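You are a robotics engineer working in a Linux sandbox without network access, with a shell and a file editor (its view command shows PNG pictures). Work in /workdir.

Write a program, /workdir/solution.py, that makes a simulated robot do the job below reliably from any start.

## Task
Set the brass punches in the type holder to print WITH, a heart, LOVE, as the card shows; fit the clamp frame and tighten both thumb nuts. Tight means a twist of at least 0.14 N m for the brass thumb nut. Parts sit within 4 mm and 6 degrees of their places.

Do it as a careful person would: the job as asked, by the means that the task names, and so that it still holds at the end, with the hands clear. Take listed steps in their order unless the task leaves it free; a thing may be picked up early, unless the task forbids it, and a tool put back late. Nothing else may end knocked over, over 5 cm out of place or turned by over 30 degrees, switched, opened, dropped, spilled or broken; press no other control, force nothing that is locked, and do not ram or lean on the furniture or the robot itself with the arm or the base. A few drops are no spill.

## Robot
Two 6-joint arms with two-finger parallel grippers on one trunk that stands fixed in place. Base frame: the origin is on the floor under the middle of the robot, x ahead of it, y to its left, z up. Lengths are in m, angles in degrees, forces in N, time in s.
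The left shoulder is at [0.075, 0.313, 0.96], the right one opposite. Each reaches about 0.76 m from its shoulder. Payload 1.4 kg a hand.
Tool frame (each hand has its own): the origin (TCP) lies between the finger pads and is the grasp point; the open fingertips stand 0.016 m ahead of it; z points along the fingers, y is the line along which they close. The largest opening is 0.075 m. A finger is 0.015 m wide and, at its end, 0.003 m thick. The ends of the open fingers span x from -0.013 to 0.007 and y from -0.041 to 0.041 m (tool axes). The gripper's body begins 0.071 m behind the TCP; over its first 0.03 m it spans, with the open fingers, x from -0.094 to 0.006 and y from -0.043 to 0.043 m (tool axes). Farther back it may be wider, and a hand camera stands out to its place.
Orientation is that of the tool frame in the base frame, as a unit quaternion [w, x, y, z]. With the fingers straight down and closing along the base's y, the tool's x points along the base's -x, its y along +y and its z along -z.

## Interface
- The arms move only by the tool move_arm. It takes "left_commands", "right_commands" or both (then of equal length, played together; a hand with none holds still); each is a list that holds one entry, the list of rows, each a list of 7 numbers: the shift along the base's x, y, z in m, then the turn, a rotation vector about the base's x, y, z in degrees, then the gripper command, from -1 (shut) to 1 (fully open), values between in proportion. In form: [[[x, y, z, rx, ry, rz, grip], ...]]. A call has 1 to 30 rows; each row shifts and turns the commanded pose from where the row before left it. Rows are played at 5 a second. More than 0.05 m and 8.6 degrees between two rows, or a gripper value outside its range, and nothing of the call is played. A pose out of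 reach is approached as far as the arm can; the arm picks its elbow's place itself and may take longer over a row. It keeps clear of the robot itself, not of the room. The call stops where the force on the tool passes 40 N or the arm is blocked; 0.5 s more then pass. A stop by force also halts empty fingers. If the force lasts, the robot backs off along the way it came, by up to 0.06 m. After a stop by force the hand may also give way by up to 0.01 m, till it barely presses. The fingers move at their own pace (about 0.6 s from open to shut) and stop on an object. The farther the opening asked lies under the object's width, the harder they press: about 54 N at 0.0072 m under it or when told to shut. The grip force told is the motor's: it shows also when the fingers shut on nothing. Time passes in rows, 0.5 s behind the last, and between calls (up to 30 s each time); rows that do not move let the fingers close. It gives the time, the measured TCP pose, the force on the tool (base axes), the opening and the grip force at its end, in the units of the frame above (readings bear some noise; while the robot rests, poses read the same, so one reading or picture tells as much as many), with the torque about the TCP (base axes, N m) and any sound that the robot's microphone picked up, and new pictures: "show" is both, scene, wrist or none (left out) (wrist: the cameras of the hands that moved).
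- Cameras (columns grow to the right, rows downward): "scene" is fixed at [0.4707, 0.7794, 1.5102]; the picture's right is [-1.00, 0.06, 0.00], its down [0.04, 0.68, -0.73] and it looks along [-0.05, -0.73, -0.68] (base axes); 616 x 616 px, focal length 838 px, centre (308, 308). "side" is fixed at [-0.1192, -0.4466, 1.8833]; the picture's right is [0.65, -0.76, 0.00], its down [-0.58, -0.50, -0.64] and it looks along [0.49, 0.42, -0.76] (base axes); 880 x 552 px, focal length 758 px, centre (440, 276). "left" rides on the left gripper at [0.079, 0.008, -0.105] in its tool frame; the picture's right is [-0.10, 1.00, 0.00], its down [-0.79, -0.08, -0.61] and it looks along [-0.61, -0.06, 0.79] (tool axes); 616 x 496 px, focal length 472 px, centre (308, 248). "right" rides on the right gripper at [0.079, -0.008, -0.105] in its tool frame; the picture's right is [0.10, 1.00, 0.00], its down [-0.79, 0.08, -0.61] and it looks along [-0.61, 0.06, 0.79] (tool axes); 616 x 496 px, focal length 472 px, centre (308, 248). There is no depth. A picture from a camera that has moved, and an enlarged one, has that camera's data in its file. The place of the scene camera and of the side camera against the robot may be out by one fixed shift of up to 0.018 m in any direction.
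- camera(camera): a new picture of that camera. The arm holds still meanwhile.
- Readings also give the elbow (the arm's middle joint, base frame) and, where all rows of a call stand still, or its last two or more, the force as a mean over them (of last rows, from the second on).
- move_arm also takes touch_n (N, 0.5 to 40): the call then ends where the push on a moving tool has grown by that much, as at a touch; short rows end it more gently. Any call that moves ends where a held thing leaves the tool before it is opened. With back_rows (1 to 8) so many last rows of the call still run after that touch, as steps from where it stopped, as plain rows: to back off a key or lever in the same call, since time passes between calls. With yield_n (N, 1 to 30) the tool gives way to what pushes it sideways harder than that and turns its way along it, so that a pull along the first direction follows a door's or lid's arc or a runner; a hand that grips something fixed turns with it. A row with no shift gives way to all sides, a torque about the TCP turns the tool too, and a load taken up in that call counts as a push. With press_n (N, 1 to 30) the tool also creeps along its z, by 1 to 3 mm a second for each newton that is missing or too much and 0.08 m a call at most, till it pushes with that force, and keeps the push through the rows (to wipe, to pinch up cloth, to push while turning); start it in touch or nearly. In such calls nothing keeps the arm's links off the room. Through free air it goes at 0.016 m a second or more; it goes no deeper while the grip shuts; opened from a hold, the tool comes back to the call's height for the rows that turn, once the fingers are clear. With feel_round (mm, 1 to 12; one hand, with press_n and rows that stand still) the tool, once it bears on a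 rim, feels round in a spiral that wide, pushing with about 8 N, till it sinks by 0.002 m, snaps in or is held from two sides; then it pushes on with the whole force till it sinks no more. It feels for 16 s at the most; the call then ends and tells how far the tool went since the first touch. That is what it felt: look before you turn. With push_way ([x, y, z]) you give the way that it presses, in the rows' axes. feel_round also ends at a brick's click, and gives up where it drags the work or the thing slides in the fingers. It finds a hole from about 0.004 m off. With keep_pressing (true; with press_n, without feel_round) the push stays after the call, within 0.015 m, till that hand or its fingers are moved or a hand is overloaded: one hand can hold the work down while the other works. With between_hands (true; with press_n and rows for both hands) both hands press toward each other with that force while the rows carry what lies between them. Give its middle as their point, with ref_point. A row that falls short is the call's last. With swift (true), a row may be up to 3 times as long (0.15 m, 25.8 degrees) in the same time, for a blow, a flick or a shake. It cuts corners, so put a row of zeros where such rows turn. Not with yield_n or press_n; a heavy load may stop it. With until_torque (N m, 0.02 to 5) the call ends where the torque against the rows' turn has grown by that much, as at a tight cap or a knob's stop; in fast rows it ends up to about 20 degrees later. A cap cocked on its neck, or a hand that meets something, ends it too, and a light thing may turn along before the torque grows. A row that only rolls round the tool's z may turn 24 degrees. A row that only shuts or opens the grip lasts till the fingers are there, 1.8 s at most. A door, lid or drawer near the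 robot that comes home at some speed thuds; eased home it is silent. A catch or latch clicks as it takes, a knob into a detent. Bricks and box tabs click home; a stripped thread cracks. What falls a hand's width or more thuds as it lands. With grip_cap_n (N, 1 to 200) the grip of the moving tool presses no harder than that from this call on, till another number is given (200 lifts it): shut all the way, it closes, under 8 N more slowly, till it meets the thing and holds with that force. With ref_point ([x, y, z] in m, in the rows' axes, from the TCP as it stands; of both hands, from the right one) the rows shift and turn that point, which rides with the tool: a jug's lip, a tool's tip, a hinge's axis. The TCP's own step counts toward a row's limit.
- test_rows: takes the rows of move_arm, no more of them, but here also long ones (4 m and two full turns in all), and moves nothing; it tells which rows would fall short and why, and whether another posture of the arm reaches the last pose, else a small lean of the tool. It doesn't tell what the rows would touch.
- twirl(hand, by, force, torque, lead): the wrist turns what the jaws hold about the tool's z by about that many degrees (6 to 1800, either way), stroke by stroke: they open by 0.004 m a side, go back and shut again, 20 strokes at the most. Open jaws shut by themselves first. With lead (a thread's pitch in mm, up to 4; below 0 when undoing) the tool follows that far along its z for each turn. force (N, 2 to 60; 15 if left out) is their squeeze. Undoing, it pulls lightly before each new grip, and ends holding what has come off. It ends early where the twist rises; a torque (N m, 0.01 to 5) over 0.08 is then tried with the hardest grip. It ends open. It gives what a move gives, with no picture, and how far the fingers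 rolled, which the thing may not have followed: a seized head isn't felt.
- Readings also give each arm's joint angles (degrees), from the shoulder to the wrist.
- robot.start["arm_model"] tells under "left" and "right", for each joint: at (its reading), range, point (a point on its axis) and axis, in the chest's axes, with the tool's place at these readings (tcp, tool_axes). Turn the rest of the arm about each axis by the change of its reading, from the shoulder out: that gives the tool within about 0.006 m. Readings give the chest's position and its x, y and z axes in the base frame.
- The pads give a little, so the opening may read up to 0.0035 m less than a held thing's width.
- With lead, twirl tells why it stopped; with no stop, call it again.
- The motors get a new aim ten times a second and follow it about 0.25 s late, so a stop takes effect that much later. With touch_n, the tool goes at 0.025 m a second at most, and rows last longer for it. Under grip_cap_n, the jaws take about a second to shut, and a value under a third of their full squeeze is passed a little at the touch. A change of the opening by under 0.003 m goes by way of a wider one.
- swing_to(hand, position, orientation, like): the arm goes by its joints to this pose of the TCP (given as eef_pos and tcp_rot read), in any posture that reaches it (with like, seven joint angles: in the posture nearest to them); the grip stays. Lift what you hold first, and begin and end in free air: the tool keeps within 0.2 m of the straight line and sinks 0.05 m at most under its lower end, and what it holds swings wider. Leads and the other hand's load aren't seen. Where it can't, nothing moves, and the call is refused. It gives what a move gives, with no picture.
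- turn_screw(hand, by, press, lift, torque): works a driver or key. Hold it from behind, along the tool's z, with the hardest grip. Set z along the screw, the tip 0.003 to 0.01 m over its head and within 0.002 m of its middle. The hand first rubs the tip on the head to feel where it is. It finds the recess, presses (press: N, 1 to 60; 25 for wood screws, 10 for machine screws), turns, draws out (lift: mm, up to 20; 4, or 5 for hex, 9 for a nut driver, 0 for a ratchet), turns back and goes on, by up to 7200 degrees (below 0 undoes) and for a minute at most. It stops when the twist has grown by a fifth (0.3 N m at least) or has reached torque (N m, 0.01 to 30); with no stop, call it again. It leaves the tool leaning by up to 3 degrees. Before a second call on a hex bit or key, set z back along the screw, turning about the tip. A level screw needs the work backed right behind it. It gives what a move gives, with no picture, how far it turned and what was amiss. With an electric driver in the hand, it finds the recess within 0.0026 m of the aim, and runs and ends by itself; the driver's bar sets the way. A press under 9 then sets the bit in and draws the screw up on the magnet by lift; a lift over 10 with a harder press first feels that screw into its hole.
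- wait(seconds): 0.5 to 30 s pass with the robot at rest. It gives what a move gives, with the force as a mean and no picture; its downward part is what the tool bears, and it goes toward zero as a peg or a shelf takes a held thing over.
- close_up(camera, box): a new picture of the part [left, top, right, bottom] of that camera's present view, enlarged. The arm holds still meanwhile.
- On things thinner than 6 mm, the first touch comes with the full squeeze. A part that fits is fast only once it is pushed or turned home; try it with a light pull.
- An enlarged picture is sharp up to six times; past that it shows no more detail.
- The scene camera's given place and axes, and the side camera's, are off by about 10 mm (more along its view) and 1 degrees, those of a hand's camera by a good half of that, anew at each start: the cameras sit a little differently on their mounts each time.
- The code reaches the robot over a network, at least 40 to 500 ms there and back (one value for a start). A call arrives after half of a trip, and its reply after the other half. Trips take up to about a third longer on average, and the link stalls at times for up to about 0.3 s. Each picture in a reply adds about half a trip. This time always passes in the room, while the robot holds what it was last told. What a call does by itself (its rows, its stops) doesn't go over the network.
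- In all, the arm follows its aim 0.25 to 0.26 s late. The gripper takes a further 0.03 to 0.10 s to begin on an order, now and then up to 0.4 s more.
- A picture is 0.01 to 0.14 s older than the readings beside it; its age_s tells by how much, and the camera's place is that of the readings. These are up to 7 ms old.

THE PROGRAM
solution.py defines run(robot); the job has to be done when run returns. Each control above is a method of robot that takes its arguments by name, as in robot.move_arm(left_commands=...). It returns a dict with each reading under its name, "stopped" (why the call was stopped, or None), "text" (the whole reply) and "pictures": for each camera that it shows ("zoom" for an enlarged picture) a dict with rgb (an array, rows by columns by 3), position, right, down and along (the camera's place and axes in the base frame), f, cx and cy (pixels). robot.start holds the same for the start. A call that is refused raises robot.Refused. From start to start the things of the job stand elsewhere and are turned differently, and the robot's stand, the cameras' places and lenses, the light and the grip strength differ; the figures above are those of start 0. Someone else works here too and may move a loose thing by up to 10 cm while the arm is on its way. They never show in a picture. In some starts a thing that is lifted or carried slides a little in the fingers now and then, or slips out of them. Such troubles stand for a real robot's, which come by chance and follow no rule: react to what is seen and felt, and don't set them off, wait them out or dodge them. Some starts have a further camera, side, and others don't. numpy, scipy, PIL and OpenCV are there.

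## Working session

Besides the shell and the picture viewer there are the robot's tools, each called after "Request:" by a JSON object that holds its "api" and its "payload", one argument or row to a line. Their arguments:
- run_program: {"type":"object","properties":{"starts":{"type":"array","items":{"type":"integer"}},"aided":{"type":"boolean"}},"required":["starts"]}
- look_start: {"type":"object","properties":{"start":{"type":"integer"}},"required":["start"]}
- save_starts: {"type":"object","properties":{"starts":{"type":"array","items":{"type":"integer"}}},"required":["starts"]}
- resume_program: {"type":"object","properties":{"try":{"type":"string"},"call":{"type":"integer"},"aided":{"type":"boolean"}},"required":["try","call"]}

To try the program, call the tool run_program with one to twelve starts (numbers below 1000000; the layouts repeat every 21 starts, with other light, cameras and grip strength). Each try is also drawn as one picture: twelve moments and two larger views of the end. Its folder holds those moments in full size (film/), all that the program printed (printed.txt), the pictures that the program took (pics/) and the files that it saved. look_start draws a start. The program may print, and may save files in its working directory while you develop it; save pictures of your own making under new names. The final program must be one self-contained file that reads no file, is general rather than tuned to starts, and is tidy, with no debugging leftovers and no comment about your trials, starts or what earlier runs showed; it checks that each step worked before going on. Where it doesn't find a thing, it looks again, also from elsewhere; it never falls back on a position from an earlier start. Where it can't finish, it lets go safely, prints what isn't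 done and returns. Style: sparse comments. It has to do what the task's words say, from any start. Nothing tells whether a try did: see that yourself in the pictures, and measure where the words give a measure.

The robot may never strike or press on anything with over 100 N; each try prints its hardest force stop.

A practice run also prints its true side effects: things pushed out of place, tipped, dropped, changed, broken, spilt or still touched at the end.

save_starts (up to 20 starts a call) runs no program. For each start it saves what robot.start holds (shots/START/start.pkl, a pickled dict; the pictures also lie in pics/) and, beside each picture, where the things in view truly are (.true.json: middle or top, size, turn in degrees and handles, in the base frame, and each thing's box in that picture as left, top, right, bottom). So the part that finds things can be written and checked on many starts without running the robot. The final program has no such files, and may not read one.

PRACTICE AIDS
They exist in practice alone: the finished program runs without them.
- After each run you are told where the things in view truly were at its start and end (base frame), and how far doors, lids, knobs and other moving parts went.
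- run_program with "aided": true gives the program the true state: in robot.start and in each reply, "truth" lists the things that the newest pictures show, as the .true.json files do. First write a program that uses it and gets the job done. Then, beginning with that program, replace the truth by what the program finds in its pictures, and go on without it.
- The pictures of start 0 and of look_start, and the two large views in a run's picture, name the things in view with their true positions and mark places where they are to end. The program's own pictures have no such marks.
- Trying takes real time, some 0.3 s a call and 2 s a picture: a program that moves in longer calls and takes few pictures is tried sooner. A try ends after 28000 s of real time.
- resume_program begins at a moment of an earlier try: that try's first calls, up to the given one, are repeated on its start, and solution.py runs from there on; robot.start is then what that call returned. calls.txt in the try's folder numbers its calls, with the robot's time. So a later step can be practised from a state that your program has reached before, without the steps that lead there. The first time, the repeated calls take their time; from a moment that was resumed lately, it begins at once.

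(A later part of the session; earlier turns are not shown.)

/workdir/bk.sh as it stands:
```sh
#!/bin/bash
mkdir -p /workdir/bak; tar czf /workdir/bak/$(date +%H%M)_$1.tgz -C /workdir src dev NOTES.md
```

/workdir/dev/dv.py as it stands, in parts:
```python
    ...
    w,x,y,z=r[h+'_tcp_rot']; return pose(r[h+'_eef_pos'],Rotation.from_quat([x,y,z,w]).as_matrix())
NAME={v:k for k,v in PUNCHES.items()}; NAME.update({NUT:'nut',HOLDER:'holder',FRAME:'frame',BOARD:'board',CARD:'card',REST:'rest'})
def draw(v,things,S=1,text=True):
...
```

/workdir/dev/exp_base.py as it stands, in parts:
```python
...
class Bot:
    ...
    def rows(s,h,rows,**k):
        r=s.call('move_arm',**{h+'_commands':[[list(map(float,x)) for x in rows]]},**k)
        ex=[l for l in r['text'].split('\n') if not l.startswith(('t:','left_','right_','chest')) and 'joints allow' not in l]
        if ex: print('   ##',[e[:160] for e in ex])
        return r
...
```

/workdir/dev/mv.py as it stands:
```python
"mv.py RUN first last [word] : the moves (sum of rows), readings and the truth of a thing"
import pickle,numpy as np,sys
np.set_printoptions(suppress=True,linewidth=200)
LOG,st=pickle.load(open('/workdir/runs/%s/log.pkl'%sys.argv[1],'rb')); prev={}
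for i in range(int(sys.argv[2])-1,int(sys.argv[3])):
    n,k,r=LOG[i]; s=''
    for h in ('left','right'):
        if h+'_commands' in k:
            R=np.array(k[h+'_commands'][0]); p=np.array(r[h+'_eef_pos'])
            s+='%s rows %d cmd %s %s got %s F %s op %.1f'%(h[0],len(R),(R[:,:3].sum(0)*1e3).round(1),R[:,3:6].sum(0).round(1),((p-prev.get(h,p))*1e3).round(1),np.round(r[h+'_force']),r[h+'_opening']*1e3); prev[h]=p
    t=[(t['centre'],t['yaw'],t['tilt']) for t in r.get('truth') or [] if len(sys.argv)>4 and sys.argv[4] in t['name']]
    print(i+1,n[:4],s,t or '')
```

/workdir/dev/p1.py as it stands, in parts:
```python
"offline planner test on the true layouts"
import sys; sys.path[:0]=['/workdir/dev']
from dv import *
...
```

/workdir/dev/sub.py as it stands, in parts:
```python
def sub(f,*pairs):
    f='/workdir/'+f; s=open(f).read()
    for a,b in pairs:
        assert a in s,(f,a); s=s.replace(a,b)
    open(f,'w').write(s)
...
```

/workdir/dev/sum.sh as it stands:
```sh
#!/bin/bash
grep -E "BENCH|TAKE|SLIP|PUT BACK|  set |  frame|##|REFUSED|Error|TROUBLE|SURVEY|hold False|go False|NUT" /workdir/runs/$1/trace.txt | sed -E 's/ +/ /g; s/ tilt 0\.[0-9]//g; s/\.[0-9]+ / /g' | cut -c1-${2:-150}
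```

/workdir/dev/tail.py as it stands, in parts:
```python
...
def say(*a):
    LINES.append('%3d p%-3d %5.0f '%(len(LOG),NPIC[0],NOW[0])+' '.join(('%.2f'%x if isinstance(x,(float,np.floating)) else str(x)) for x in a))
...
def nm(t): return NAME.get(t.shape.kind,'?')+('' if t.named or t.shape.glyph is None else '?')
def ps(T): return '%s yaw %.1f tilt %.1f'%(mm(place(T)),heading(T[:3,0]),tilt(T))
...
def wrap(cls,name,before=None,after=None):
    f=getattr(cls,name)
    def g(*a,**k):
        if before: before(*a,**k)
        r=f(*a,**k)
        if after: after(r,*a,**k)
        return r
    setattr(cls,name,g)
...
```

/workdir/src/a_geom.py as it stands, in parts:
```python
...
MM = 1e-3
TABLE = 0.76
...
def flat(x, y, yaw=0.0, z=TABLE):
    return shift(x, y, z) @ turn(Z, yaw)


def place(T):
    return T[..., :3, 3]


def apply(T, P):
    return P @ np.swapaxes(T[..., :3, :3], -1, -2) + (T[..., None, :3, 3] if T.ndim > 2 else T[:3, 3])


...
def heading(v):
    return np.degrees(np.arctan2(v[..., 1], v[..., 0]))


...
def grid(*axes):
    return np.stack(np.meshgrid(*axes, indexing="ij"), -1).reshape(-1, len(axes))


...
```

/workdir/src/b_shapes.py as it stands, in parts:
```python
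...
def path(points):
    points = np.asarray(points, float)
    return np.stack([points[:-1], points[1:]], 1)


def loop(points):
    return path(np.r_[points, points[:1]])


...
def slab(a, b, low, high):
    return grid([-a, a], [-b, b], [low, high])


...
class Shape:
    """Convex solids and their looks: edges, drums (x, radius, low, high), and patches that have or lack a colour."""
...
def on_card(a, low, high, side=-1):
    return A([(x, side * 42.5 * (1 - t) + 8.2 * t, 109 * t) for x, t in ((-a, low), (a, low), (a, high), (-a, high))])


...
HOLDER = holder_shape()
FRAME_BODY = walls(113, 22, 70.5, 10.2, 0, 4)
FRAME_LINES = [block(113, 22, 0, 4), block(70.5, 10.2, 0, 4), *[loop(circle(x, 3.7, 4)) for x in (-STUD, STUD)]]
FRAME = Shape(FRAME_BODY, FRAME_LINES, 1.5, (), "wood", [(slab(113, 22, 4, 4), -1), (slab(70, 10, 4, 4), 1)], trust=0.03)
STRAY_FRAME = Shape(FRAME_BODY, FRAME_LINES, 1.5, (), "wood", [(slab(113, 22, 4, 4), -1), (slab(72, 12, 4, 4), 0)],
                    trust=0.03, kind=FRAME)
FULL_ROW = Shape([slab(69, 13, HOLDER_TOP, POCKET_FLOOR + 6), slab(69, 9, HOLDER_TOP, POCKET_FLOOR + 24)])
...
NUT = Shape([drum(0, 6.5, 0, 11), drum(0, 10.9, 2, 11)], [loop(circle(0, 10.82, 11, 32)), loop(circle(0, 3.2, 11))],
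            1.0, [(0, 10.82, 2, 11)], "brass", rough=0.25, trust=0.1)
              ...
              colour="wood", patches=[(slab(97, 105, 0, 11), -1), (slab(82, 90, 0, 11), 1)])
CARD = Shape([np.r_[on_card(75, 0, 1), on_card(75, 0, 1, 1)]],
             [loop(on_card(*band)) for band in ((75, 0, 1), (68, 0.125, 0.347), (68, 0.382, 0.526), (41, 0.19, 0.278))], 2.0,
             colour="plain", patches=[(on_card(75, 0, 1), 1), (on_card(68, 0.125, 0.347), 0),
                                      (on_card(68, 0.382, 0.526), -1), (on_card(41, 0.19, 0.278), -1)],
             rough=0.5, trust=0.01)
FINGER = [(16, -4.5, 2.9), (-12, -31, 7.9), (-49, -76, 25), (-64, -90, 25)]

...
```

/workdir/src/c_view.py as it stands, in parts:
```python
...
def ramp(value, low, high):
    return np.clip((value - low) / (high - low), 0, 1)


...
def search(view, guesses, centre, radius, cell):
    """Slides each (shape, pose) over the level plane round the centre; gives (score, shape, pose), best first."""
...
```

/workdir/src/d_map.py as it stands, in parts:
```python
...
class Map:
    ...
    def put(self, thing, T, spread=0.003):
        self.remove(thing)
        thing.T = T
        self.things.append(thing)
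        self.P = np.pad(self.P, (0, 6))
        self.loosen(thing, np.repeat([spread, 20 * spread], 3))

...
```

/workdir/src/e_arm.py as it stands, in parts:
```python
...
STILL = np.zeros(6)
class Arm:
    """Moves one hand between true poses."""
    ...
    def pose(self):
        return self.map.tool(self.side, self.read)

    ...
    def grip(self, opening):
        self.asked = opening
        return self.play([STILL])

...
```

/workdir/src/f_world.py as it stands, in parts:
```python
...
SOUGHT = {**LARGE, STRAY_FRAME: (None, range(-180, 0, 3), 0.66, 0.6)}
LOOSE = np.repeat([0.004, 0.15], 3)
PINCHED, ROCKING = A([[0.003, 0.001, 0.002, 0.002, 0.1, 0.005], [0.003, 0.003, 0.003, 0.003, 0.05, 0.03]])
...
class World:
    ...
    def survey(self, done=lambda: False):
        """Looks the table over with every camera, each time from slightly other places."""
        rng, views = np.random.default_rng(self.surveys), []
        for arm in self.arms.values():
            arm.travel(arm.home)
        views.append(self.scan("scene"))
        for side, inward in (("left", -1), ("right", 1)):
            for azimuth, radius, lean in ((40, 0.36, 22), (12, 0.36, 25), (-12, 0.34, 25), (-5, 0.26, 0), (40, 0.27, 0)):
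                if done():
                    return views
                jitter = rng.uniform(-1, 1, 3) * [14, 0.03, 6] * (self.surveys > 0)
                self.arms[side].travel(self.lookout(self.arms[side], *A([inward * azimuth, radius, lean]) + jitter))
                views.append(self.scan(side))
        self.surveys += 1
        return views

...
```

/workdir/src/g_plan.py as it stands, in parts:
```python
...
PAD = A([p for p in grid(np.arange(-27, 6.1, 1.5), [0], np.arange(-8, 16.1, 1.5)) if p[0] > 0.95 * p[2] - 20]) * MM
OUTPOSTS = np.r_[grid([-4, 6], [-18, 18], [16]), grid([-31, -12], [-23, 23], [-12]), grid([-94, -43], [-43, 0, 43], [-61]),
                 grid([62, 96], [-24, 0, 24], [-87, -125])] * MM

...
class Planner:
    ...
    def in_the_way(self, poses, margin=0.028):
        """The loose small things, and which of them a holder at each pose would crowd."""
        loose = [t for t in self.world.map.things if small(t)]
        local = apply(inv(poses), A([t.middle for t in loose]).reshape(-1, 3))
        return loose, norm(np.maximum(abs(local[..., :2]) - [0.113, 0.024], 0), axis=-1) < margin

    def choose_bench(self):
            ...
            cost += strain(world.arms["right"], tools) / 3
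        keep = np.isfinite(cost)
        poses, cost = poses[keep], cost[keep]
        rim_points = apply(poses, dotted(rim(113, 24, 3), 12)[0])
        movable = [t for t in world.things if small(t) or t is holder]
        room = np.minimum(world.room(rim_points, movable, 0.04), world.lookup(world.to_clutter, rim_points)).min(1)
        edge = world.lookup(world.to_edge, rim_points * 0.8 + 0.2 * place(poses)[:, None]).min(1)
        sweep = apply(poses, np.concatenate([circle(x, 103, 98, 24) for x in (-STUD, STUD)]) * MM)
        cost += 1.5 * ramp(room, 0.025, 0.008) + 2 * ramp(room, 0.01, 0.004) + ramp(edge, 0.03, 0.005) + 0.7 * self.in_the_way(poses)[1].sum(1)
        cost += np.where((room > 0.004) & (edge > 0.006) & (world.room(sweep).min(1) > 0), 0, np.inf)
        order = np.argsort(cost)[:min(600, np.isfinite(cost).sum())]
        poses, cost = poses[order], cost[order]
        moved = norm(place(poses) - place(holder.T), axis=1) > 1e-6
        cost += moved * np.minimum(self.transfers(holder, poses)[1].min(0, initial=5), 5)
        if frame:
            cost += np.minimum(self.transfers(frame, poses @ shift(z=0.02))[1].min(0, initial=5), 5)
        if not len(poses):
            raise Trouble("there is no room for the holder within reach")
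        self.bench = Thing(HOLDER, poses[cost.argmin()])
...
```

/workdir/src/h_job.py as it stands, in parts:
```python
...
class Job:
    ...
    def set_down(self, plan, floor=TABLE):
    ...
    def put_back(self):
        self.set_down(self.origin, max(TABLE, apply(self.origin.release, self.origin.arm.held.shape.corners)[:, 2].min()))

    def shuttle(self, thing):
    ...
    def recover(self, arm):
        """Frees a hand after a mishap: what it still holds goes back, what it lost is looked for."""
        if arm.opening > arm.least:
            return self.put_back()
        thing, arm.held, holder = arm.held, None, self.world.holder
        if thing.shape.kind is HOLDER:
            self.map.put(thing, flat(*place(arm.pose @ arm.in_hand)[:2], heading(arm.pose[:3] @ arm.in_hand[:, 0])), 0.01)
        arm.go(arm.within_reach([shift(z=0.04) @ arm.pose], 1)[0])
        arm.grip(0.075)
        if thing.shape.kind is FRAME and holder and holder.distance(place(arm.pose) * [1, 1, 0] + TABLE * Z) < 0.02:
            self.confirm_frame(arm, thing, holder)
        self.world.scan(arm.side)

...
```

```bash
cd /workdir && python - <<'E'
import sys; sys.path[:0]=['/workdir/dev']
from sub import *
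h='src/h_job.py'
sub(h,('''        if thing.shape.kind is HOLDER:
            self.map.put(thing, flat(*place(arm.pose @ arm.in_hand)[:2], heading(arm.pose[:3] @ arm.in_hand[:, 0])), 0.01)
''',''),
('''        self.set_down(self.origin, max(TABLE, apply(self.origin.release, self.origin.arm.held.shape.corners)[:, 2].min()))
''','''        corners = apply(self.origin.release, self.origin.arm.held.shape.corners)
        self.set_down(self.origin, max(TABLE, corners[:, 2].min()))
'''))
sub('src/b_shapes.py',('''FRAME = Shape(FRAME_BODY, FRAME_LINES, 1.5, (), "wood", [(slab(113, 22, 4, 4), -1), (slab(70, 10, 4, 4), 1)], trust=0.03)
''','''FRAME = Shape(FRAME_BODY, FRAME_LINES, 1.5, (), "wood", [(slab(113, 22, 4, 4), -1), (slab(70, 10, 4, 4), 1)],
              trust=0.03)
'''),
('''             [loop(on_card(*band)) for band in ((75, 0, 1), (68, 0.125, 0.347), (68, 0.382, 0.526), (41, 0.19, 0.278))], 2.0,
             colour="plain", patches=[(on_card(75, 0, 1), 1), (on_card(68, 0.125, 0.347), 0),
                                      (on_card(68, 0.382, 0.526), -1), (on_card(41, 0.19, 0.278), -1)],
             rough=0.5, trust=0.01)
''','''             [loop(panel) for panel in CARD_PANELS], 2.0, (), "plain", list(zip(CARD_PANELS, (1, 0, -1, -1))),
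             rough=0.5, trust=0.01)
'''),
('CARD = Shape(','CARD_PANELS = [on_card(75, 0, 1), on_card(68, 0.125, 0.347), on_card(68, 0.382, 0.526), on_card(41, 0.19, 0.278)]\nCARD = Shape('))
sub('src/f_world.py',('''            for azimuth, radius, lean in ((40, 0.36, 22), (12, 0.36, 25), (-12, 0.34, 25), (-5, 0.26, 0), (40, 0.27, 0)):
''','''            for azimuth, radius, lean in LOOKOUTS:
'''),('LOOSE = np','LOOKOUTS = (40, 0.36, 22), (12, 0.36, 25), (-12, 0.34, 25), (-5, 0.26, 0), (40, 0.27, 0)\nLOOSE = np'))
sub('src/g_plan.py',('''OUTPOSTS = np.r_[grid([-4, 6], [-18, 18], [16]), grid([-31, -12], [-23, 23], [-12]), grid([-94, -43], [-43, 0, 43], [-61]),
                 grid([62, 96], [-24, 0, 24], [-87, -125])] * MM''','''OUTPOSTS = np.r_[grid([-4, 6], [-18, 18], [16]), grid([-31, -12], [-23, 23], [-12]),
                 grid([-94, -43], [-43, 0, 43], [-61]), grid([62, 96], [-24, 0, 24], [-87, -125])] * MM'''),
(' + ramp(edge, 0.03, 0.005) + 0.7 * self.in_the_way(poses)[1].sum(1)\n',' + ramp(edge, 0.03, 0.005)\n        cost += 0.7 * self.in_the_way(poses)[1].sum(1)\n'))
open('dev/chaos.py','w').write('''# dev only: opens the fingers at random to rehearse the recovery from drops
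import os,re
_m=re.search(r'start(\\d+)',os.getcwd()); START=int(_m[1]) if _m else -1
RNG=np.random.default_rng(abs(START)); DOOM=[0]; DROPS=collections.Counter()
def _doom(r,s,t,p):
    kind='frame' if t.shape.kind is FRAME else 'nut' if t.shape is NUT else 'holder' if t.shape.kind is HOLDER else 'punch'
    prob,most,calls={'frame':(.9,2,3),'nut':(.5,2,2),'holder':(.4,1,1),'punch':(.17,4,2)}[kind]; DOOM[0]=0
    if r and START>=1000 and DROPS[kind]<most and RNG.random()<prob: DROPS[kind]+=1; DOOM[0]=RNG.integers(1,calls+1)
wrap(Job,'take',after=_doom)
_play=Arm.play
def play(s,rows,**o):
    if s.held and DOOM[0]:
        DOOM[0]-=1
        if not DOOM[0]:
            _play(s,list(rows[:RNG.integers(1,len(rows))])+[STILL],**o); say('CHAOS drop',nm(s.held),ps(s.pose@s.in_hand))
            s.grip(min(.075,s.opening+.012)); s.grip(0)
    return _play(s,rows,**o)
Arm.play=play
print('cwd',os.getcwd()[-40:])
''')
E
awk 'length>120 {print FILENAME": "FNR": "length}' src/*.py; sed -i 's/Error|TROUBLE|/Error|CHAOS|TROUBLE|/' dev/sum.sh; sed -i "s/NAME.update({NUT:'nut',/NAME.update({STRAY_FRAME:'stray',NUT:'nut',/" dev/dv.py; ./mk.sh dev/tail.py dev/jobtail.py dev/chaos.py dev/y2.py; cd v && for r in 031_start27 031_start30; do python ../dev/replay.py ../runs/$r ../dev/y1.py 2>&1 | tail -3 | cut -c1-400; done; cat ../dev/y1.py; cd ..; python dev/p1.py 3 5 17 | cut -c1-500
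```

```text
2130 solution.py
calls 60 pics 39 t 118.1 cpu 57
shift [-5.8  0.3 -0.4] board(-0,-1,0|t0 y-1) E(1,-2,-23|t0 y-1) V(-3,1,-27|t0 y-1) L(-1,1,-1|t0 y-0) O(-1,-2,-28|t0 y-1) heart(2,1,-27|t0 y-0) N(1,-0,-0|t0 y-1) A(1,1,-0|t0 y-1) I(-3,-1,-31|t-1 y-3) frame(0,-2,-24|t0 y-0) W(3,1,-26|t1 y-0) F(1,-0,-0|t0 y-1) T(2,1,-21|t-1 y-0) H(-0,1,-29|t-1 y-0) holder(147,-1,-0|t0 y4) card(8,-2,-0|t0 y-1) nut(-1,-4,-26|t0 y0) nut(-0,-3,-24|t0 y-0) | misses 0 thin
calls 55 pics 35 t 130.9 cpu 44
shift [ 3.9 -7.6  0.6] board(-0,1,0|t0 y1) frame(2,-1,-25|t0 y0) holder(2,-1,-0|t0 y1) T(3,-3,-23|t-1 y-0) L(4,-0,-23|t-1 y0) heart(-1,-0,-1|t0 y1) I(-1,-1,-1|t0 y1) V(-1,1,-25|t0 y1) nut(1,-2,-25|t0 y-0) nut(-0,-3,-21|t0 y0) E(-1,1,-27|t0 y0) O(-1,1,-30|t-1 y1) N(-0,1,-0|t0 y1) W(-1,-1,-24|t0 y1) F(0,0,-0|t0 y0) A(0,1,-0|t0 y0) H(-3,-0,-25|t-0 y0) card(-11,-3,-0|t0 y8) | misses 3 things 18
def main(robot):
    w=World(robot)
    for a in w.arms.values(): w.calibrate(a)
    views=w.survey(); w.chart_table(views)
    cv2.imwrite('chart.png',np.uint8(np.dstack([w.to_edge>0,w.to_clutter>0,np.clip(w.to_edge*20,0,1)])[::-1,::-1].transpose(1,0,2)*255.))
run=guarded(main)
3 11 b(0.52 0.15) bench 0.422 -0.236 -90 c2.0 clear nut r0°(0.3) HOLDER r20°s20 w10 |W l36°(2.1) r30°(0.7) |I |T l30°(0.5) |H l6°(0.2) |heart |L l6°(0.2) |O l6°(0.2) |V l12°(0.2) |E |nut |nut FRAME r0°(0.0) 6s
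5 11 b(0.57 0.10) bench 0.458 -0.344 -90 c2.2 HOLDER r30°s30 w10 |W l12°(0.6) |I l48°(1.3) |T l6°(0.6) |H l36°(0.9) |heart r42°(0.8) |L l6°(0.5) |O l30°(0.8) |V r48°(1.2) |E/90 NONE |nut |nut FRAME r0°(0.0) 5s
17 11 b(0.57 0.05) bench 0.458 -0.260 -90 c3.1 clear nut r0°(0.2) HOLDER r15°s15 w10 |W r36°(0.8) |I |T r48°(1.6) |H l18°(2.0) r48°(1.0) |heart |L r18°(0.3) |O l48°(1.1) |V/90 r6°(1.7) r42°(0.6) |E l36°(0.7) |nut |nut FRAME r0°(0.0) 5s
```

```bash
cd /workdir; ./bk.sh pre032
```

```text
(no output)
```

Request:
{"api": "run_program", "payload": {
  "starts": [24,26,38,21,28,29,31,32,34,1022,1023,1026],
  "aided": true
}}

```text
start 24: the program ran to its end; ended at 2245 s after 1380 calls; force stops 0; side effects: none; picture: runs/032_start24/film.png
truly, at the start (base frame, m): type holder middle [0.598, -0.09, 0.775], turned 83.0 degrees; letter w punch middle [0.559, 0.32, 0.772], turned -2.0 degrees; letter i punch middle [0.445, -0.084, 0.772], turned -59.0 degrees; letter t punch middle [0.625, 0.134, 0.772], turned -11.0 degrees; letter h punch middle [0.516, 0.314, 0.772], turned -166.0 degrees; heart punch middle [0.39, 0.057, 0.772], turned -68.0 degrees; letter l punch middle [0.461, 0.34, 0.772], turned -180.0 degrees; letter o punch middle [0.497, 0.174, 0.783], turned 90.0 degrees; letter v punch middle [0.505, 0.224, 0.783], turned 161.0 degrees; letter e punch middle [0.427, -0.023, 0.772], turned -81.0 degrees; clamp frame middle [0.508, -0.083, 0.774], turned -95.0 degrees; brass thumb nut middle [0.501, -0.238, 0.765], turned 107.0 degrees; brass thumb nut middle [0.428, -0.191, 0.765], turned -3.0 degrees; setting card middle [0.59, -0.294, 0.815], turned -90.0 degrees
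truly, at the end (base frame, m): type holder middle [0.427, -0.233, 0.775], turned 90.0 degrees; letter w punch middle [0.427, -0.29, 0.782], turned -90.0 degrees; letter i punch middle [0.427, -0.274, 0.782], turned -90.0 degrees; letter t punch middle [0.427, -0.262, 0.782], turned -90.0 degrees; letter h punch middle [0.427, -0.247, 0.782], turned 90.0 degrees; heart punch middle [0.427, -0.231, 0.782], turned -90.0 degrees; letter l punch middle [0.427, -0.217, 0.782], turned -90.0 degrees; letter o punch middle [0.427, -0.202, 0.782], turned -90.0 degrees; letter v punch middle [0.427, -0.185, 0.782], turned -90.0 degrees; letter e punch middle [0.427, -0.171, 0.782], turned -90.0 degrees; clamp frame middle [0.427, -0.233, 0.778], turned -90.0 degrees; brass thumb nut middle [0.427, -0.333, 0.786], turned -124.0 degrees; brass thumb nut middle [0.427, -0.133, 0.786], turned -165.0 degrees; setting card middle [0.59, -0.294, 0.815], turned -90.0 degrees; type board middle [0.518, 0.15, 0.765], turned -90.0 degrees; letter n punch middle [0.518, 0.131, 0.78], turned -90.0 degrees
cwd /workdir/runs/032_start24
The type is set and both nuts are tight.
calls 1380 pics 172 t 2244.6 cpu 169

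start 26: the program ran to its end; ended at 1405 s after 826 calls; force stops 0; side effects: none; picture: runs/032_start26/film.png
truly, at the start (base frame, m): type holder middle [0.64, -0.122, 0.775], turned -104.0 degrees; letter w punch middle [0.555, 0.215, 0.772], turned -97.0 degrees; letter i punch middle [0.689, 0.157, 0.772], turned -142.0 degrees; letter t punch middle [0.441, 0.208, 0.772], turned 21.0 degrees; letter h punch middle [0.655, 0.228, 0.772], turned -157.0 degrees; heart punch middle [0.601, 0.041, 0.783], turned -178.0 degrees; letter l punch middle [0.533, 0.149, 0.783], turned -142.0 degrees; letter o punch middle [0.589, 0.298, 0.772], turned 172.0 degrees; letter v punch middle [0.465, 0.261, 0.772], turned -39.0 degrees; letter e punch middle [0.465, 0.098, 0.766], turned 179.0 degrees; clamp frame middle [0.526, -0.114, 0.774], turned -88.0 degrees; brass thumb nut middle [0.466, -0.097, 0.765], turned 149.0 degrees; brass thumb nut middle [0.511, -0.262, 0.765], turned 171.0 degrees; frame rest middle [0.526, -0.114, 0.766], turned -88.0 degrees; letter n punch middle [0.568, 0.081, 0.78], turned -90.0 degrees; setting card middle [0.626, -0.335, 0.815], turned -82.0 degrees
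truly, at the end (base frame, m): type holder middle [0.455, -0.296, 0.775], turned -84.0 degrees; letter w punch middle [0.461, -0.353, 0.782], turned -84.0 degrees; letter i punch middle [0.46, -0.338, 0.782], turned -84.0 degrees; letter t punch middle [0.459, -0.326, 0.782], turned -84.0 degrees; letter h punch middle [0.457, -0.311, 0.782], turned 96.0 degrees; heart punch middle [0.455, -0.295, 0.782], turned -84.0 degrees; letter l punch middle [0.454, -0.281, 0.782], turned -84.0 degrees; letter o punch middle [0.452, -0.266, 0.782], turned -84.0 degrees; letter v punch middle [0.451, -0.25, 0.782], turned -84.0 degrees; letter e punch middle [0.449, -0.236, 0.782], turned -84.0 degrees; clamp frame middle [0.456, -0.296, 0.778], turned -84.0 degrees; brass thumb nut middle [0.445, -0.196, 0.786], turned -180.0 degrees; brass thumb nut middle [0.465, -0.395, 0.786], turned -43.0 degrees; setting card middle [0.626, -0.335, 0.815], turned -82.0 degrees
cwd /workdir/runs/032_start26
The type is set and both nuts are tight.
calls 826 pics 183 t 1405.3 cpu 169

start 38: the program ran to its end; ended at 1102 s after 699 calls; force stops 0; side effects: none; picture: runs/032_start38/film.png
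truly, at the start (base frame, m): type holder middle [0.639, -0.186, 0.775], turned -86.0 degrees; letter w punch middle [0.47, 0.175, 0.772], turned 164.0 degrees; letter i punch middle [0.461, -0.118, 0.772], turned -138.0 degrees; letter t punch middle [0.551, 0.155, 0.772], turned 157.0 degrees; letter h punch middle [0.603, 0.204, 0.772], turned -121.0 degrees; heart punch middle [0.467, -0.066, 0.772], turned -79.0 degrees; letter l punch middle [0.455, 0.068, 0.772], turned 179.0 degrees; letter o punch middle [0.686, 0.085, 0.772], turned -32.0 degrees; letter v punch middle [0.451, -0.012, 0.767], turned 91.0 degrees; letter e punch middle [0.63, 0.069, 0.78], turned -90.0 degrees; clamp frame middle [0.537, -0.169, 0.774], turned -96.0 degrees; brass thumb nut middle [0.506, -0.334, 0.765], turned 8.0 degrees; brass thumb nut middle [0.475, -0.425, 0.765], turned -144.0 degrees; frame rest middle [0.537, -0.169, 0.766], turned -96.0 degrees; letter n punch middle [0.568, 0.031, 0.78], turned -90.0 degrees; type board middle [0.568, 0.05, 0.765], turned -90.0 degrees
truly, at the end (base frame, m): type holder middle [0.443, -0.265, 0.775], turned -91.0 degrees; letter w punch middle [0.442, -0.322, 0.782], turned -91.0 degrees; letter i punch middle [0.442, -0.307, 0.782], turned -91.0 degrees; letter t punch middle [0.442, -0.296, 0.782], turned -91.0 degrees; letter h punch middle [0.443, -0.28, 0.782], turned -91.0 degrees; heart punch middle [0.443, -0.264, 0.782], turned -91.0 degrees; letter l punch middle [0.443, -0.25, 0.782], turned -91.0 degrees; letter o punch middle [0.444, -0.236, 0.782], turned -91.0 degrees; letter v punch middle [0.444, -0.219, 0.782], turned -91.0 degrees; letter e punch middle [0.444, -0.205, 0.782], turned -91.0 degrees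; clamp frame middle [0.443, -0.265, 0.778], turned -92.0 degrees; brass thumb nut middle [0.441, -0.365, 0.786], turned -139.0 degrees; brass thumb nut middle [0.445, -0.165, 0.786], turned -117.0 degrees; setting card middle [0.623, -0.399, 0.815], turned -92.0 degrees; frame rest middle [0.537, -0.169, 0.766], turned -96.0 degrees
cwd /workdir/runs/032_start38
The type is set and both nuts are tight.
calls 699 pics 143 t 1101.7 cpu 125

start 21: the program ran to its end; ended at 1245 s after 770 calls; force stops 0; side effects: none; picture: runs/032_start21/film.png
truly, at the start (base frame, m): type holder middle [0.653, -0.033, 0.775], turned -92.0 degrees; letter w punch middle [0.486, 0.035, 0.772], turned 25.0 degrees; letter i punch middle [0.544, 0.3, 0.764], turned 102.0 degrees; letter t punch middle [0.46, 0.216, 0.772], turned -91.0 degrees; letter h punch middle [0.495, 0.157, 0.783], turned 78.0 degrees; heart punch middle [0.686, 0.246, 0.772], turned -48.0 degrees; letter l punch middle [0.533, 0.344, 0.772], turned -162.0 degrees; letter o punch middle [0.682, 0.143, 0.772], turned -15.0 degrees; letter v punch middle [0.614, 0.34, 0.772], turned 82.0 degrees; letter e punch middle [0.451, 0.236, 0.766], turned -117.0 degrees; clamp frame middle [0.559, -0.036, 0.774], turned -94.0 degrees; brass thumb nut middle [0.492, -0.052, 0.765], turned 175.0 degrees; brass thumb nut middle [0.489, -0.165, 0.765], turned -24.0 degrees; setting card middle [0.634, -0.248, 0.815], turned -95.0 degrees
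truly, at the end (base frame, m): type holder middle [0.46, -0.193, 0.775], turned -90.0 degrees; letter w punch middle [0.46, -0.25, 0.782], turned -90.0 degrees; letter i punch middle [0.46, -0.235, 0.782], turned 90.0 degrees; letter t punch middle [0.46, -0.223, 0.782], turned -90.0 degrees; letter h punch middle [0.46, -0.208, 0.782], turned 90.0 degrees; heart punch middle [0.46, -0.192, 0.782], turned -90.0 degrees; letter l punch middle [0.46, -0.178, 0.782], turned -90.0 degrees; letter o punch middle [0.46, -0.163, 0.782], turned -90.0 degrees; letter v punch middle [0.46, -0.147, 0.782], turned -90.0 degrees; letter e punch middle [0.46, -0.133, 0.782], turned -90.0 degrees; clamp frame middle [0.46, -0.193, 0.778], turned -90.0 degrees; brass thumb nut middle [0.46, -0.293, 0.786], turned -94.0 degrees; brass thumb nut middle [0.459, -0.093, 0.786], turned 179.0 degrees; type board middle [0.568, 0.2, 0.765], turned -90.0 degrees; letter n punch middle [0.568, 0.181, 0.78], turned -90.0 degrees; setting card middle [0.634, -0.248, 0.815], turned -95.0 degrees
cwd /workdir/runs/032_start21
The type is set and both nuts are tight.
calls 770 pics 145 t 1244.8 cpu 107

start 28: the program ran to its end; ended at 1422 s after 740 calls; force stops 0; side effects: none; picture: runs/032_start28/film.png
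truly, at the start (base frame, m): type holder middle [0.564, -0.137, 0.775], turned -95.0 degrees; letter w punch middle [0.434, 0.075, 0.783], turned -176.0 degrees; letter i punch middle [0.467, 0.213, 0.772], turned 75.0 degrees; letter t punch middle [0.415, -0.041, 0.772], turned -74.0 degrees; letter h punch middle [0.57, -0.003, 0.768], turned 114.0 degrees; heart punch middle [0.627, -0.062, 0.772], turned -153.0 degrees; letter l punch middle [0.416, 0.204, 0.766], turned 94.0 degrees; letter o punch middle [0.447, 0.139, 0.782], turned 54.0 degrees; letter v punch middle [0.607, 0.243, 0.772], turned 33.0 degrees; letter e punch middle [0.511, 0.245, 0.772], turned -156.0 degrees; clamp frame middle [0.483, -0.123, 0.774], turned -93.0 degrees; brass thumb nut middle [0.416, -0.093, 0.765], turned -24.0 degrees; brass thumb nut middle [0.431, -0.394, 0.765], turned -77.0 degrees; frame rest middle [0.483, -0.123, 0.766], turned -93.0 degrees; letter n punch middle [0.518, 0.078, 0.78], turned -89.0 degrees; setting card middle [0.59, -0.344, 0.815], turned -90.0 degrees
truly, at the end (base frame, m): type holder middle [0.4, -0.238, 0.775], turned -90.0 degrees; letter w punch middle [0.4, -0.296, 0.782], turned -90.0 degrees; letter i punch middle [0.4, -0.28, 0.782], turned 90.0 degrees; letter t punch middle [0.4, -0.269, 0.782], turned -90.0 degrees; letter h punch middle [0.4, -0.254, 0.782], turned 90.0 degrees; heart punch middle [0.4, -0.237, 0.782], turned -90.0 degrees; letter l punch middle [0.4, -0.223, 0.782], turned -90.0 degrees; letter o punch middle [0.4, -0.209, 0.782], turned 90.0 degrees; letter v punch middle [0.4, -0.192, 0.782], turned -90.0 degrees; letter e punch middle [0.4, -0.178, 0.782], turned -90.0 degrees; clamp frame middle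 [0.401, -0.239, 0.778], turned -90.0 degrees; brass thumb nut middle [0.4, -0.138, 0.786], turned -102.0 degrees; brass thumb nut middle [0.4, -0.338, 0.786], turned -164.0 degrees; setting card middle [0.59, -0.344, 0.815], turned -90.0 degrees; frame rest middle [0.483, -0.123, 0.766], turned -93.0 degrees; letter a punch middle [0.579, 0.155, 0.78], turned -89.0 degrees
cwd /workdir/runs/032_start28
The type is set and both nuts are tight.
calls 740 pics 146 t 1421.4 cpu 128

start 29: the program ran to its end; ended at 8197 s after 4747 calls; force stops 0; side effects: none; picture: runs/032_start29/film.png
truly, at the start (base frame, m): type holder middle [0.456, -0.083, 0.775], turned 95.0 degrees; letter w punch middle [0.307, 0.024, 0.772], turned -166.0 degrees; letter i punch middle [0.407, 0.248, 0.772], turned 30.0 degrees; letter t punch middle [0.442, 0.069, 0.783], turned 165.0 degrees; letter h punch middle [0.308, 0.119, 0.772], turned 17.0 degrees; heart punch middle [0.5, 0.28, 0.772], turned -101.0 degrees; letter l punch middle [0.351, 0.133, 0.782], turned -133.0 degrees; letter o punch middle [0.317, 0.265, 0.772], turned -179.0 degrees; letter v punch middle [0.364, 0.244, 0.772], turned 97.0 degrees; letter e punch middle [0.363, 0.347, 0.772], turned -122.0 degrees; clamp frame middle [0.38, -0.072, 0.774], turned -90.0 degrees; brass thumb nut middle [0.343, -0.229, 0.765], turned 50.0 degrees; brass thumb nut middle [0.548, 0.018, 0.765], turned 98.0 degrees; letter n punch middle [0.418, 0.131, 0.78], turned -90.0 degrees; frame rest middle [0.38, -0.072, 0.766], turned -90.0 degrees; type board middle [0.418, 0.15, 0.765], turned -90.0 degrees
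truly, at the end (base frame, m): type holder middle [0.313, -0.065, 0.775], turned 90.0 degrees; letter w punch middle [0.314, -0.123, 0.782], turned -90.0 degrees; letter i punch middle [0.314, -0.107, 0.782], turned -90.0 degrees; letter t punch middle [0.314, -0.096, 0.782], turned -90.0 degrees; letter h punch middle [0.314, -0.081, 0.782], turned -90.0 degrees; heart punch middle [0.314, -0.065, 0.782], turned -90.0 degrees; letter l punch middle [0.314, -0.051, 0.782], turned -90.0 degrees; letter o punch middle [0.313, -0.036, 0.782], turned -90.0 degrees; letter v punch middle [0.313, -0.02, 0.782], turned -90.0 degrees; letter e punch middle [0.313, -0.005, 0.782], turned -90.0 degrees; clamp frame middle [0.314, -0.065, 0.778], turned -90.0 degrees; brass thumb nut middle [0.314, -0.165, 0.792], turned -43.0 degrees; brass thumb nut middle [0.491, -0.076, 0.765], turned 14.0 degrees; setting card middle [0.486, -0.296, 0.815], turned -95.0 degrees; letter a punch middle [0.48, 0.207, 0.78], turned -90.0 degrees; type board middle [0.418, 0.15, 0.765], turned -90.0 degrees
cwd /workdir/runs/032_start29
Stopped: too many tries came to nothing.
Not done: 2 of the nuts.
calls 4747 pics 1057 t 8197.0 cpu 288

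start 31: the program ran to its end; ended at 3469 s after 2208 calls; force stops 0; side effects: none; picture: runs/032_start31/film.png
truly, at the start (base frame, m): type holder middle [0.519, -0.069, 0.775], turned -90.0 degrees; letter w punch middle [0.515, 0.3, 0.772], turned 101.0 degrees; letter i punch middle [0.562, 0.288, 0.772], turned -13.0 degrees; letter t punch middle [0.589, -0.02, 0.772], turned -15.0 degrees; letter h punch middle [0.447, 0.089, 0.783], turned 118.0 degrees; heart punch middle [0.354, 0.078, 0.772], turned -128.0 degrees; letter l punch middle [0.426, 0.251, 0.772], turned -169.0 degrees; letter o punch middle [0.342, 0.175, 0.771], turned 88.0 degrees; letter v punch middle [0.407, 0.293, 0.772], turned -93.0 degrees; letter e punch middle [0.467, 0.275, 0.772], turned -49.0 degrees; clamp frame middle [0.442, -0.081, 0.774], turned -91.0 degrees; brass thumb nut middle [0.372, -0.07, 0.765], turned -41.0 degrees; brass thumb nut middle [0.388, -0.27, 0.765], turned 169.0 degrees; frame rest middle [0.442, -0.081, 0.766], turned -91.0 degrees; letter n punch middle [0.468, 0.131, 0.78], turned -90.0 degrees; setting card middle [0.531, -0.293, 0.815], turned -90.0 degrees
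truly, at the end (base frame, m): type holder middle [0.363, -0.08, 0.775], turned -91.0 degrees; letter w punch middle [0.362, -0.137, 0.782], turned -91.0 degrees; letter i punch middle [0.363, -0.121, 0.782], turned 89.0 degrees; letter t punch middle [0.363, -0.109, 0.782], turned -91.0 degrees; letter h punch middle [0.363, -0.094, 0.782], turned 89.0 degrees; heart punch middle [0.364, -0.078, 0.782], turned -91.0 degrees; letter l punch middle [0.364, -0.063, 0.782], turned -91.0 degrees; letter o punch middle [0.364, -0.048, 0.782], turned -91.0 degrees; letter v punch middle [0.364, -0.032, 0.782], turned -91.0 degrees; letter e punch middle [0.364, -0.018, 0.782], turned -91.0 degrees; clamp frame middle [0.364, -0.08, 0.778], turned -91.0 degrees; brass thumb nut middle [0.365, 0.021, 0.786], turned 143.0 degrees; brass thumb nut middle [0.362, -0.18, 0.786], turned 106.0 degrees; setting card middle [0.531, -0.293, 0.815], turned -90.0 degrees; letter a punch middle [0.53, 0.207, 0.78], turned -90.0 degrees; type board middle [0.468, 0.15, 0.765], turned -90.0 degrees
cwd /workdir/runs/032_start31
The type is set and both nuts are tight.
calls 2208 pics 231 t 3468.4 cpu 196

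start 32: the program ran to its end; ended at 1438 s after 715 calls; force stops 0; side effects: none; picture: runs/032_start32/film.png
truly, at the start (base frame, m): type holder middle [0.546, 0.013, 0.775], turned -91.0 degrees; letter w punch middle [0.433, 0.381, 0.772], turned -120.0 degrees; letter i punch middle [0.422, 0.301, 0.783], turned -98.0 degrees; letter t punch middle [0.577, 0.39, 0.772], turned -21.0 degrees; letter h punch middle [0.399, 0.041, 0.772], turned 74.0 degrees; heart punch middle [0.346, 0.204, 0.768], turned 150.0 degrees; letter l punch middle [0.55, 0.435, 0.772], turned -15.0 degrees; letter o punch middle [0.589, 0.218, 0.772], turned -55.0 degrees; letter v punch middle [0.366, 0.362, 0.772], turned 41.0 degrees; letter e punch middle [0.35, 0.104, 0.772], turned 140.0 degrees; clamp frame middle [0.472, 0.015, 0.774], turned -87.0 degrees; brass thumb nut middle [0.347, 0.05, 0.765], turned 58.0 degrees; brass thumb nut middle [0.44, -0.182, 0.765], turned -68.0 degrees; letter n punch middle [0.468, 0.231, 0.78], turned -90.0 degrees; type board middle [0.468, 0.25, 0.765], turned -90.0 degrees; letter f punch middle [0.53, 0.231, 0.78], turned -90.0 degrees
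truly, at the end (base frame, m): type holder middle [0.371, -0.099, 0.775], turned -89.0 degrees; letter w punch middle [0.372, -0.157, 0.782], turned -90.0 degrees; letter i punch middle [0.371, -0.141, 0.782], turned -90.0 degrees; letter t punch middle [0.372, -0.13, 0.782], turned -90.0 degrees; letter h punch middle [0.372, -0.114, 0.782], turned -90.0 degrees; heart punch middle [0.371, -0.098, 0.782], turned -90.0 degrees; letter l punch middle [0.371, -0.084, 0.782], turned -89.0 degrees; letter o punch middle [0.371, -0.07, 0.782], turned 91.0 degrees; letter v punch middle [0.371, -0.053, 0.782], turned -89.0 degrees; letter e punch middle [0.371, -0.039, 0.782], turned -89.0 degrees; clamp frame middle [0.372, -0.099, 0.778], turned -90.0 degrees; brass thumb nut middle [0.37, 0.001, 0.786], turned 99.0 degrees; brass thumb nut middle [0.372, -0.199, 0.786], turned 72.0 degrees; type board middle [0.468, 0.25, 0.765], turned -90.0 degrees; letter n punch middle [0.468, 0.231, 0.78], turned -90.0 degrees; letter a punch middle [0.53, 0.307, 0.78], turned -90.0 degrees
cwd /workdir/runs/032_start32
The type is set and both nuts are tight.
calls 715 pics 142 t 1437.6 cpu 140

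start 34: the program ran to its end; ended at 1549 s after 791 calls; force stops 0; side effects: none; picture: runs/032_start34/film.png
truly, at the start (base frame, m): type holder middle [0.476, -0.079, 0.775], turned -99.0 degrees; letter w punch middle [0.322, 0.084, 0.783], turned -147.0 degrees; letter i punch middle [0.421, 0.303, 0.772], turned 44.0 degrees; letter t punch middle [0.341, 0.326, 0.772], turned 21.0 degrees; letter h punch middle [0.329, 0.032, 0.772], turned -53.0 degrees; heart punch middle [0.527, 0.134, 0.772], turned -1.0 degrees; letter l punch middle [0.466, 0.245, 0.777], turned 20.0 degrees; letter o punch middle [0.522, 0.063, 0.769], turned -167.0 degrees; letter v punch middle [0.41, 0.26, 0.767], turned 72.0 degrees; letter e punch middle [0.536, 0.234, 0.772], turned -87.0 degrees; clamp frame middle [0.388, -0.078, 0.774], turned -91.0 degrees; brass thumb nut middle [0.365, -0.271, 0.765], turned 67.0 degrees; brass thumb nut middle [0.33, -0.341, 0.765], turned 73.0 degrees; frame rest middle [0.388, -0.078, 0.766], turned -91.0 degrees; setting card middle [0.497, -0.295, 0.815], turned -84.0 degrees; letter n punch middle [0.404, 0.134, 0.78], turned -94.0 degrees
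truly, at the end (base frame, m): type holder middle [0.313, -0.116, 0.775], turned -91.0 degrees; letter w punch middle [0.311, -0.173, 0.782], turned -91.0 degrees; letter i punch middle [0.311, -0.158, 0.782], turned -91.0 degrees; letter t punch middle [0.312, -0.146, 0.782], turned -91.0 degrees; letter h punch middle [0.312, -0.131, 0.782], turned -91.0 degrees; heart punch middle [0.313, -0.115, 0.782], turned -91.0 degrees; letter l punch middle [0.313, -0.101, 0.782], turned -91.0 degrees; letter o punch middle [0.313, -0.086, 0.782], turned 89.0 degrees; letter v punch middle [0.314, -0.07, 0.782], turned -91.0 degrees; letter e punch middle [0.314, -0.055, 0.782], turned -91.0 degrees; clamp frame middle [0.313, -0.116, 0.778], turned -92.0 degrees; brass thumb nut middle [0.315, -0.016, 0.786], turned 109.0 degrees; brass thumb nut middle [0.31, -0.216, 0.786], turned -33.0 degrees; setting card middle [0.497, -0.295, 0.815], turned -84.0 degrees; letter a punch middle [0.471, 0.205, 0.78], turned -94.0 degrees; type board middle [0.405, 0.153, 0.765], turned -94.0 degrees
cwd /workdir/runs/032_start34
The type is set and both nuts are tight.
calls 791 pics 152 t 1548.4 cpu 129

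start 1022: the program ran to its end; ended at 1422 s after 734 calls; force stops 0; side effects: type t on the floor; picture: runs/032_start1022/film.png
truly, at the start (base frame, m): type holder middle [0.528, -0.161, 0.775], turned -86.0 degrees; letter w punch middle [0.347, 0.099, 0.772], turned 76.0 degrees; letter i punch middle [0.491, 0.206, 0.772], turned 4.0 degrees; letter t punch middle [0.584, 0.114, 0.772], turned -171.0 degrees; letter h punch middle [0.571, 0.188, 0.772], turned -77.0 degrees; heart punch middle [0.532, -0.017, 0.782], turned -116.0 degrees; letter l punch middle [0.379, -0.088, 0.772], turned -35.0 degrees; letter o punch middle [0.377, -0.138, 0.772], turned 52.0 degrees; letter v punch middle [0.479, 0.125, 0.783], turned 175.0 degrees; letter e punch middle [0.454, 0.177, 0.772], turned -92.0 degrees; clamp frame middle [0.454, -0.184, 0.774], turned -91.0 degrees; brass thumb nut middle [0.402, -0.351, 0.765], turned 44.0 degrees; brass thumb nut middle [0.385, -0.41, 0.765], turned 92.0 degrees; frame rest middle [0.454, -0.184, 0.766], turned -91.0 degrees; setting card middle [0.49, -0.389, 0.815], turned -92.0 degrees; letter n punch middle [0.468, 0.031, 0.78], turned -90.0 degrees
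truly, at the end (base frame, m): type holder middle [0.374, -0.173, 0.775], turned -90.0 degrees; letter w punch middle [0.375, -0.231, 0.782], turned -90.0 degrees; letter i punch middle [0.374, -0.215, 0.782], turned 90.0 degrees; letter t punch middle [0.418, 0.204, 0.007], turned 101.0 degrees; letter h punch middle [0.571, 0.188, 0.772], turned -77.0 degrees; heart punch middle [0.532, -0.017, 0.782], turned -116.0 degrees; letter l punch middle [0.217, -0.004, 0.057], turned 161.0 degrees; letter o punch middle [0.342, -0.378, 0.772], turned -179.0 degrees; letter v punch middle [0.479, 0.125, 0.783], turned 175.0 degrees; letter e punch middle [0.454, 0.177, 0.772], turned -92.0 degrees; clamp frame middle [0.454, -0.184, 0.774], turned -91.0 degrees; brass thumb nut middle [0.402, -0.351, 0.765], turned 44.0 degrees; brass thumb nut middle [0.385, -0.41, 0.765], turned 92.0 degrees; setting card middle [0.49, -0.389, 0.815], turned -92.0 degrees; frame rest middle [0.454, -0.184, 0.766], turned -91.0 degrees; letter a punch middle [0.53, 0.107, 0.78], turned -90.0 degrees
cwd /workdir/runs/032_start1022
Stopped: a part is nowhere to be seen.
Not done: the punches T H heart L O V E, the clamp frame, 2 of the nuts.
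calls 734 pics 317 t 1422.2 cpu 349

start 1023: the program ran to its end; ended at 1636 s after 928 calls; force stops 0; side effects: type e on the floor; picture: runs/032_start1023/film.png
truly, at the start (base frame, m): type holder middle [0.567, -0.125, 0.775], turned -94.0 degrees; letter w punch middle [0.4, 0.16, 0.771], turned -15.0 degrees; letter i punch middle [0.458, 0.25, 0.772], turned -108.0 degrees; letter t punch middle [0.417, 0.001, 0.772], turned 35.0 degrees; letter h punch middle [0.633, 0.034, 0.772], turned -74.0 degrees; heart punch middle [0.416, 0.083, 0.778], turned -114.0 degrees; letter l punch middle [0.42, -0.045, 0.772], turned -137.0 degrees; letter o punch middle [0.527, 0.262, 0.772], turned -15.0 degrees; letter v punch middle [0.569, 0.211, 0.772], turned 12.0 degrees; letter e punch middle [0.416, 0.198, 0.766], turned -56.0 degrees; clamp frame middle [0.482, -0.115, 0.774], turned -88.0 degrees; brass thumb nut middle [0.478, -0.357, 0.765], turned 80.0 degrees; brass thumb nut middle [0.421, -0.242, 0.765], turned 38.0 degrees; frame rest middle [0.482, -0.115, 0.766], turned -88.0 degrees; letter n punch middle [0.518, 0.081, 0.78], turned -90.0 degrees; setting card middle [0.596, -0.349, 0.815], turned -92.0 degrees
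truly, at the end (base frame, m): type holder middle [0.421, -0.312, 0.775], turned -85.0 degrees; letter w punch middle [0.426, -0.369, 0.782], turned -85.0 degrees; letter i punch middle [0.425, -0.354, 0.782], turned 95.0 degrees; letter t punch middle [0.424, -0.343, 0.782], turned -85.0 degrees; letter h punch middle [0.422, -0.327, 0.782], turned -85.0 degrees; heart punch middle [0.421, -0.311, 0.782], turned -85.0 degrees; letter l punch middle [0.42, -0.297, 0.782], turned -85.0 degrees; letter o punch middle [0.418, -0.282, 0.782], turned 95.0 degrees; letter v punch middle [0.417, -0.265, 0.782], turned -85.0 degrees; letter e punch middle [0.814, 0.356, 0.006], turned -147.0 degrees; clamp frame middle [0.482, -0.115, 0.774], turned -88.0 degrees; brass thumb nut middle [0.478, -0.357, 0.765], turned 80.0 degrees; brass thumb nut middle [0.494, -0.297, 0.765], turned 96.0 degrees; setting card middle [0.596, -0.349, 0.815], turned -92.0 degrees; frame rest middle [0.482, -0.115, 0.766], turned -88.0 degrees; letter a punch middle [0.58, 0.157, 0.78], turned -90.0 degrees
cwd /workdir/runs/032_start1023
Stopped: a part is nowhere to be seen.
Not done: the punches E, the clamp frame, 2 of the nuts.
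calls 928 pics 322 t 1635.4 cpu 224

start 1026: the program ran to its end; ended at 998 s after 670 calls; force stops 0; side effects: none; picture: runs/032_start1026/film.png
truly, at the start (base frame, m): type holder middle [0.53, -0.122, 0.775], turned -90.0 degrees; letter w punch middle [0.58, 0.045, 0.772], turned 171.0 degrees; letter i punch middle [0.422, 0.145, 0.783], turned 129.0 degrees; letter t punch middle [0.382, -0.055, 0.772], turned -172.0 degrees; letter h punch middle [0.405, 0.204, 0.772], turned 124.0 degrees; heart punch middle [0.354, -0.01, 0.772], turned -53.0 degrees; letter l punch middle [0.478, 0.253, 0.772], turned -35.0 degrees; letter o punch middle [0.483, -0.061, 0.772], turned 0.0 degrees; letter v punch middle [0.549, 0.28, 0.772], turned -47.0 degrees; letter e punch middle [0.345, 0.115, 0.772], turned -59.0 degrees; clamp frame middle [0.43, -0.122, 0.774], turned -90.0 degrees; brass thumb nut middle [0.581, -0.234, 0.765], turned -63.0 degrees; brass thumb nut middle [0.393, -0.348, 0.765], turned 40.0 degrees; frame rest middle [0.43, -0.122, 0.766], turned -90.0 degrees; setting card middle [0.498, -0.35, 0.815], turned -91.0 degrees; letter n punch middle [0.468, 0.081, 0.78], turned -90.0 degrees
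truly, at the end (base frame, m): type holder middle [0.401, -0.18, 0.783], turned -98.0 degrees; letter w punch middle [0.58, 0.045, 0.772], turned 171.0 degrees; letter i punch middle [0.422, 0.145, 0.783], turned 129.0 degrees; letter t punch middle [0.382, -0.055, 0.772], turned -172.0 degrees; letter h punch middle [0.405, 0.204, 0.772], turned 124.0 degrees; heart punch middle [0.354, -0.01, 0.772], turned -53.0 degrees; letter l punch middle [0.478, 0.253, 0.772], turned -35.0 degrees; letter o punch middle [0.485, -0.061, 0.772], turned 0.0 degrees; letter v punch middle [0.549, 0.28, 0.772], turned -47.0 degrees; letter e punch middle [0.345, 0.115, 0.772], turned -59.0 degrees; clamp frame middle [0.455, -0.129, 0.774], turned -88.0 degrees; brass thumb nut middle [0.581, -0.234, 0.765], turned -63.0 degrees; brass thumb nut middle [0.393, -0.348, 0.765], turned 40.0 degrees; setting card middle [0.498, -0.35, 0.815], turned -91.0 degrees; frame rest middle [0.431, -0.122, 0.766], turned -90.0 degrees; letter a punch middle [0.53, 0.157, 0.78], turned -90.0 degrees
cwd /workdir/runs/032_start1026
Stopped: a part is nowhere to be seen.
Not done: the punches W I T H heart L O V E, the clamp frame, 2 of the nuts.
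calls 670 pics 364 t 997.8 cpu 265
```

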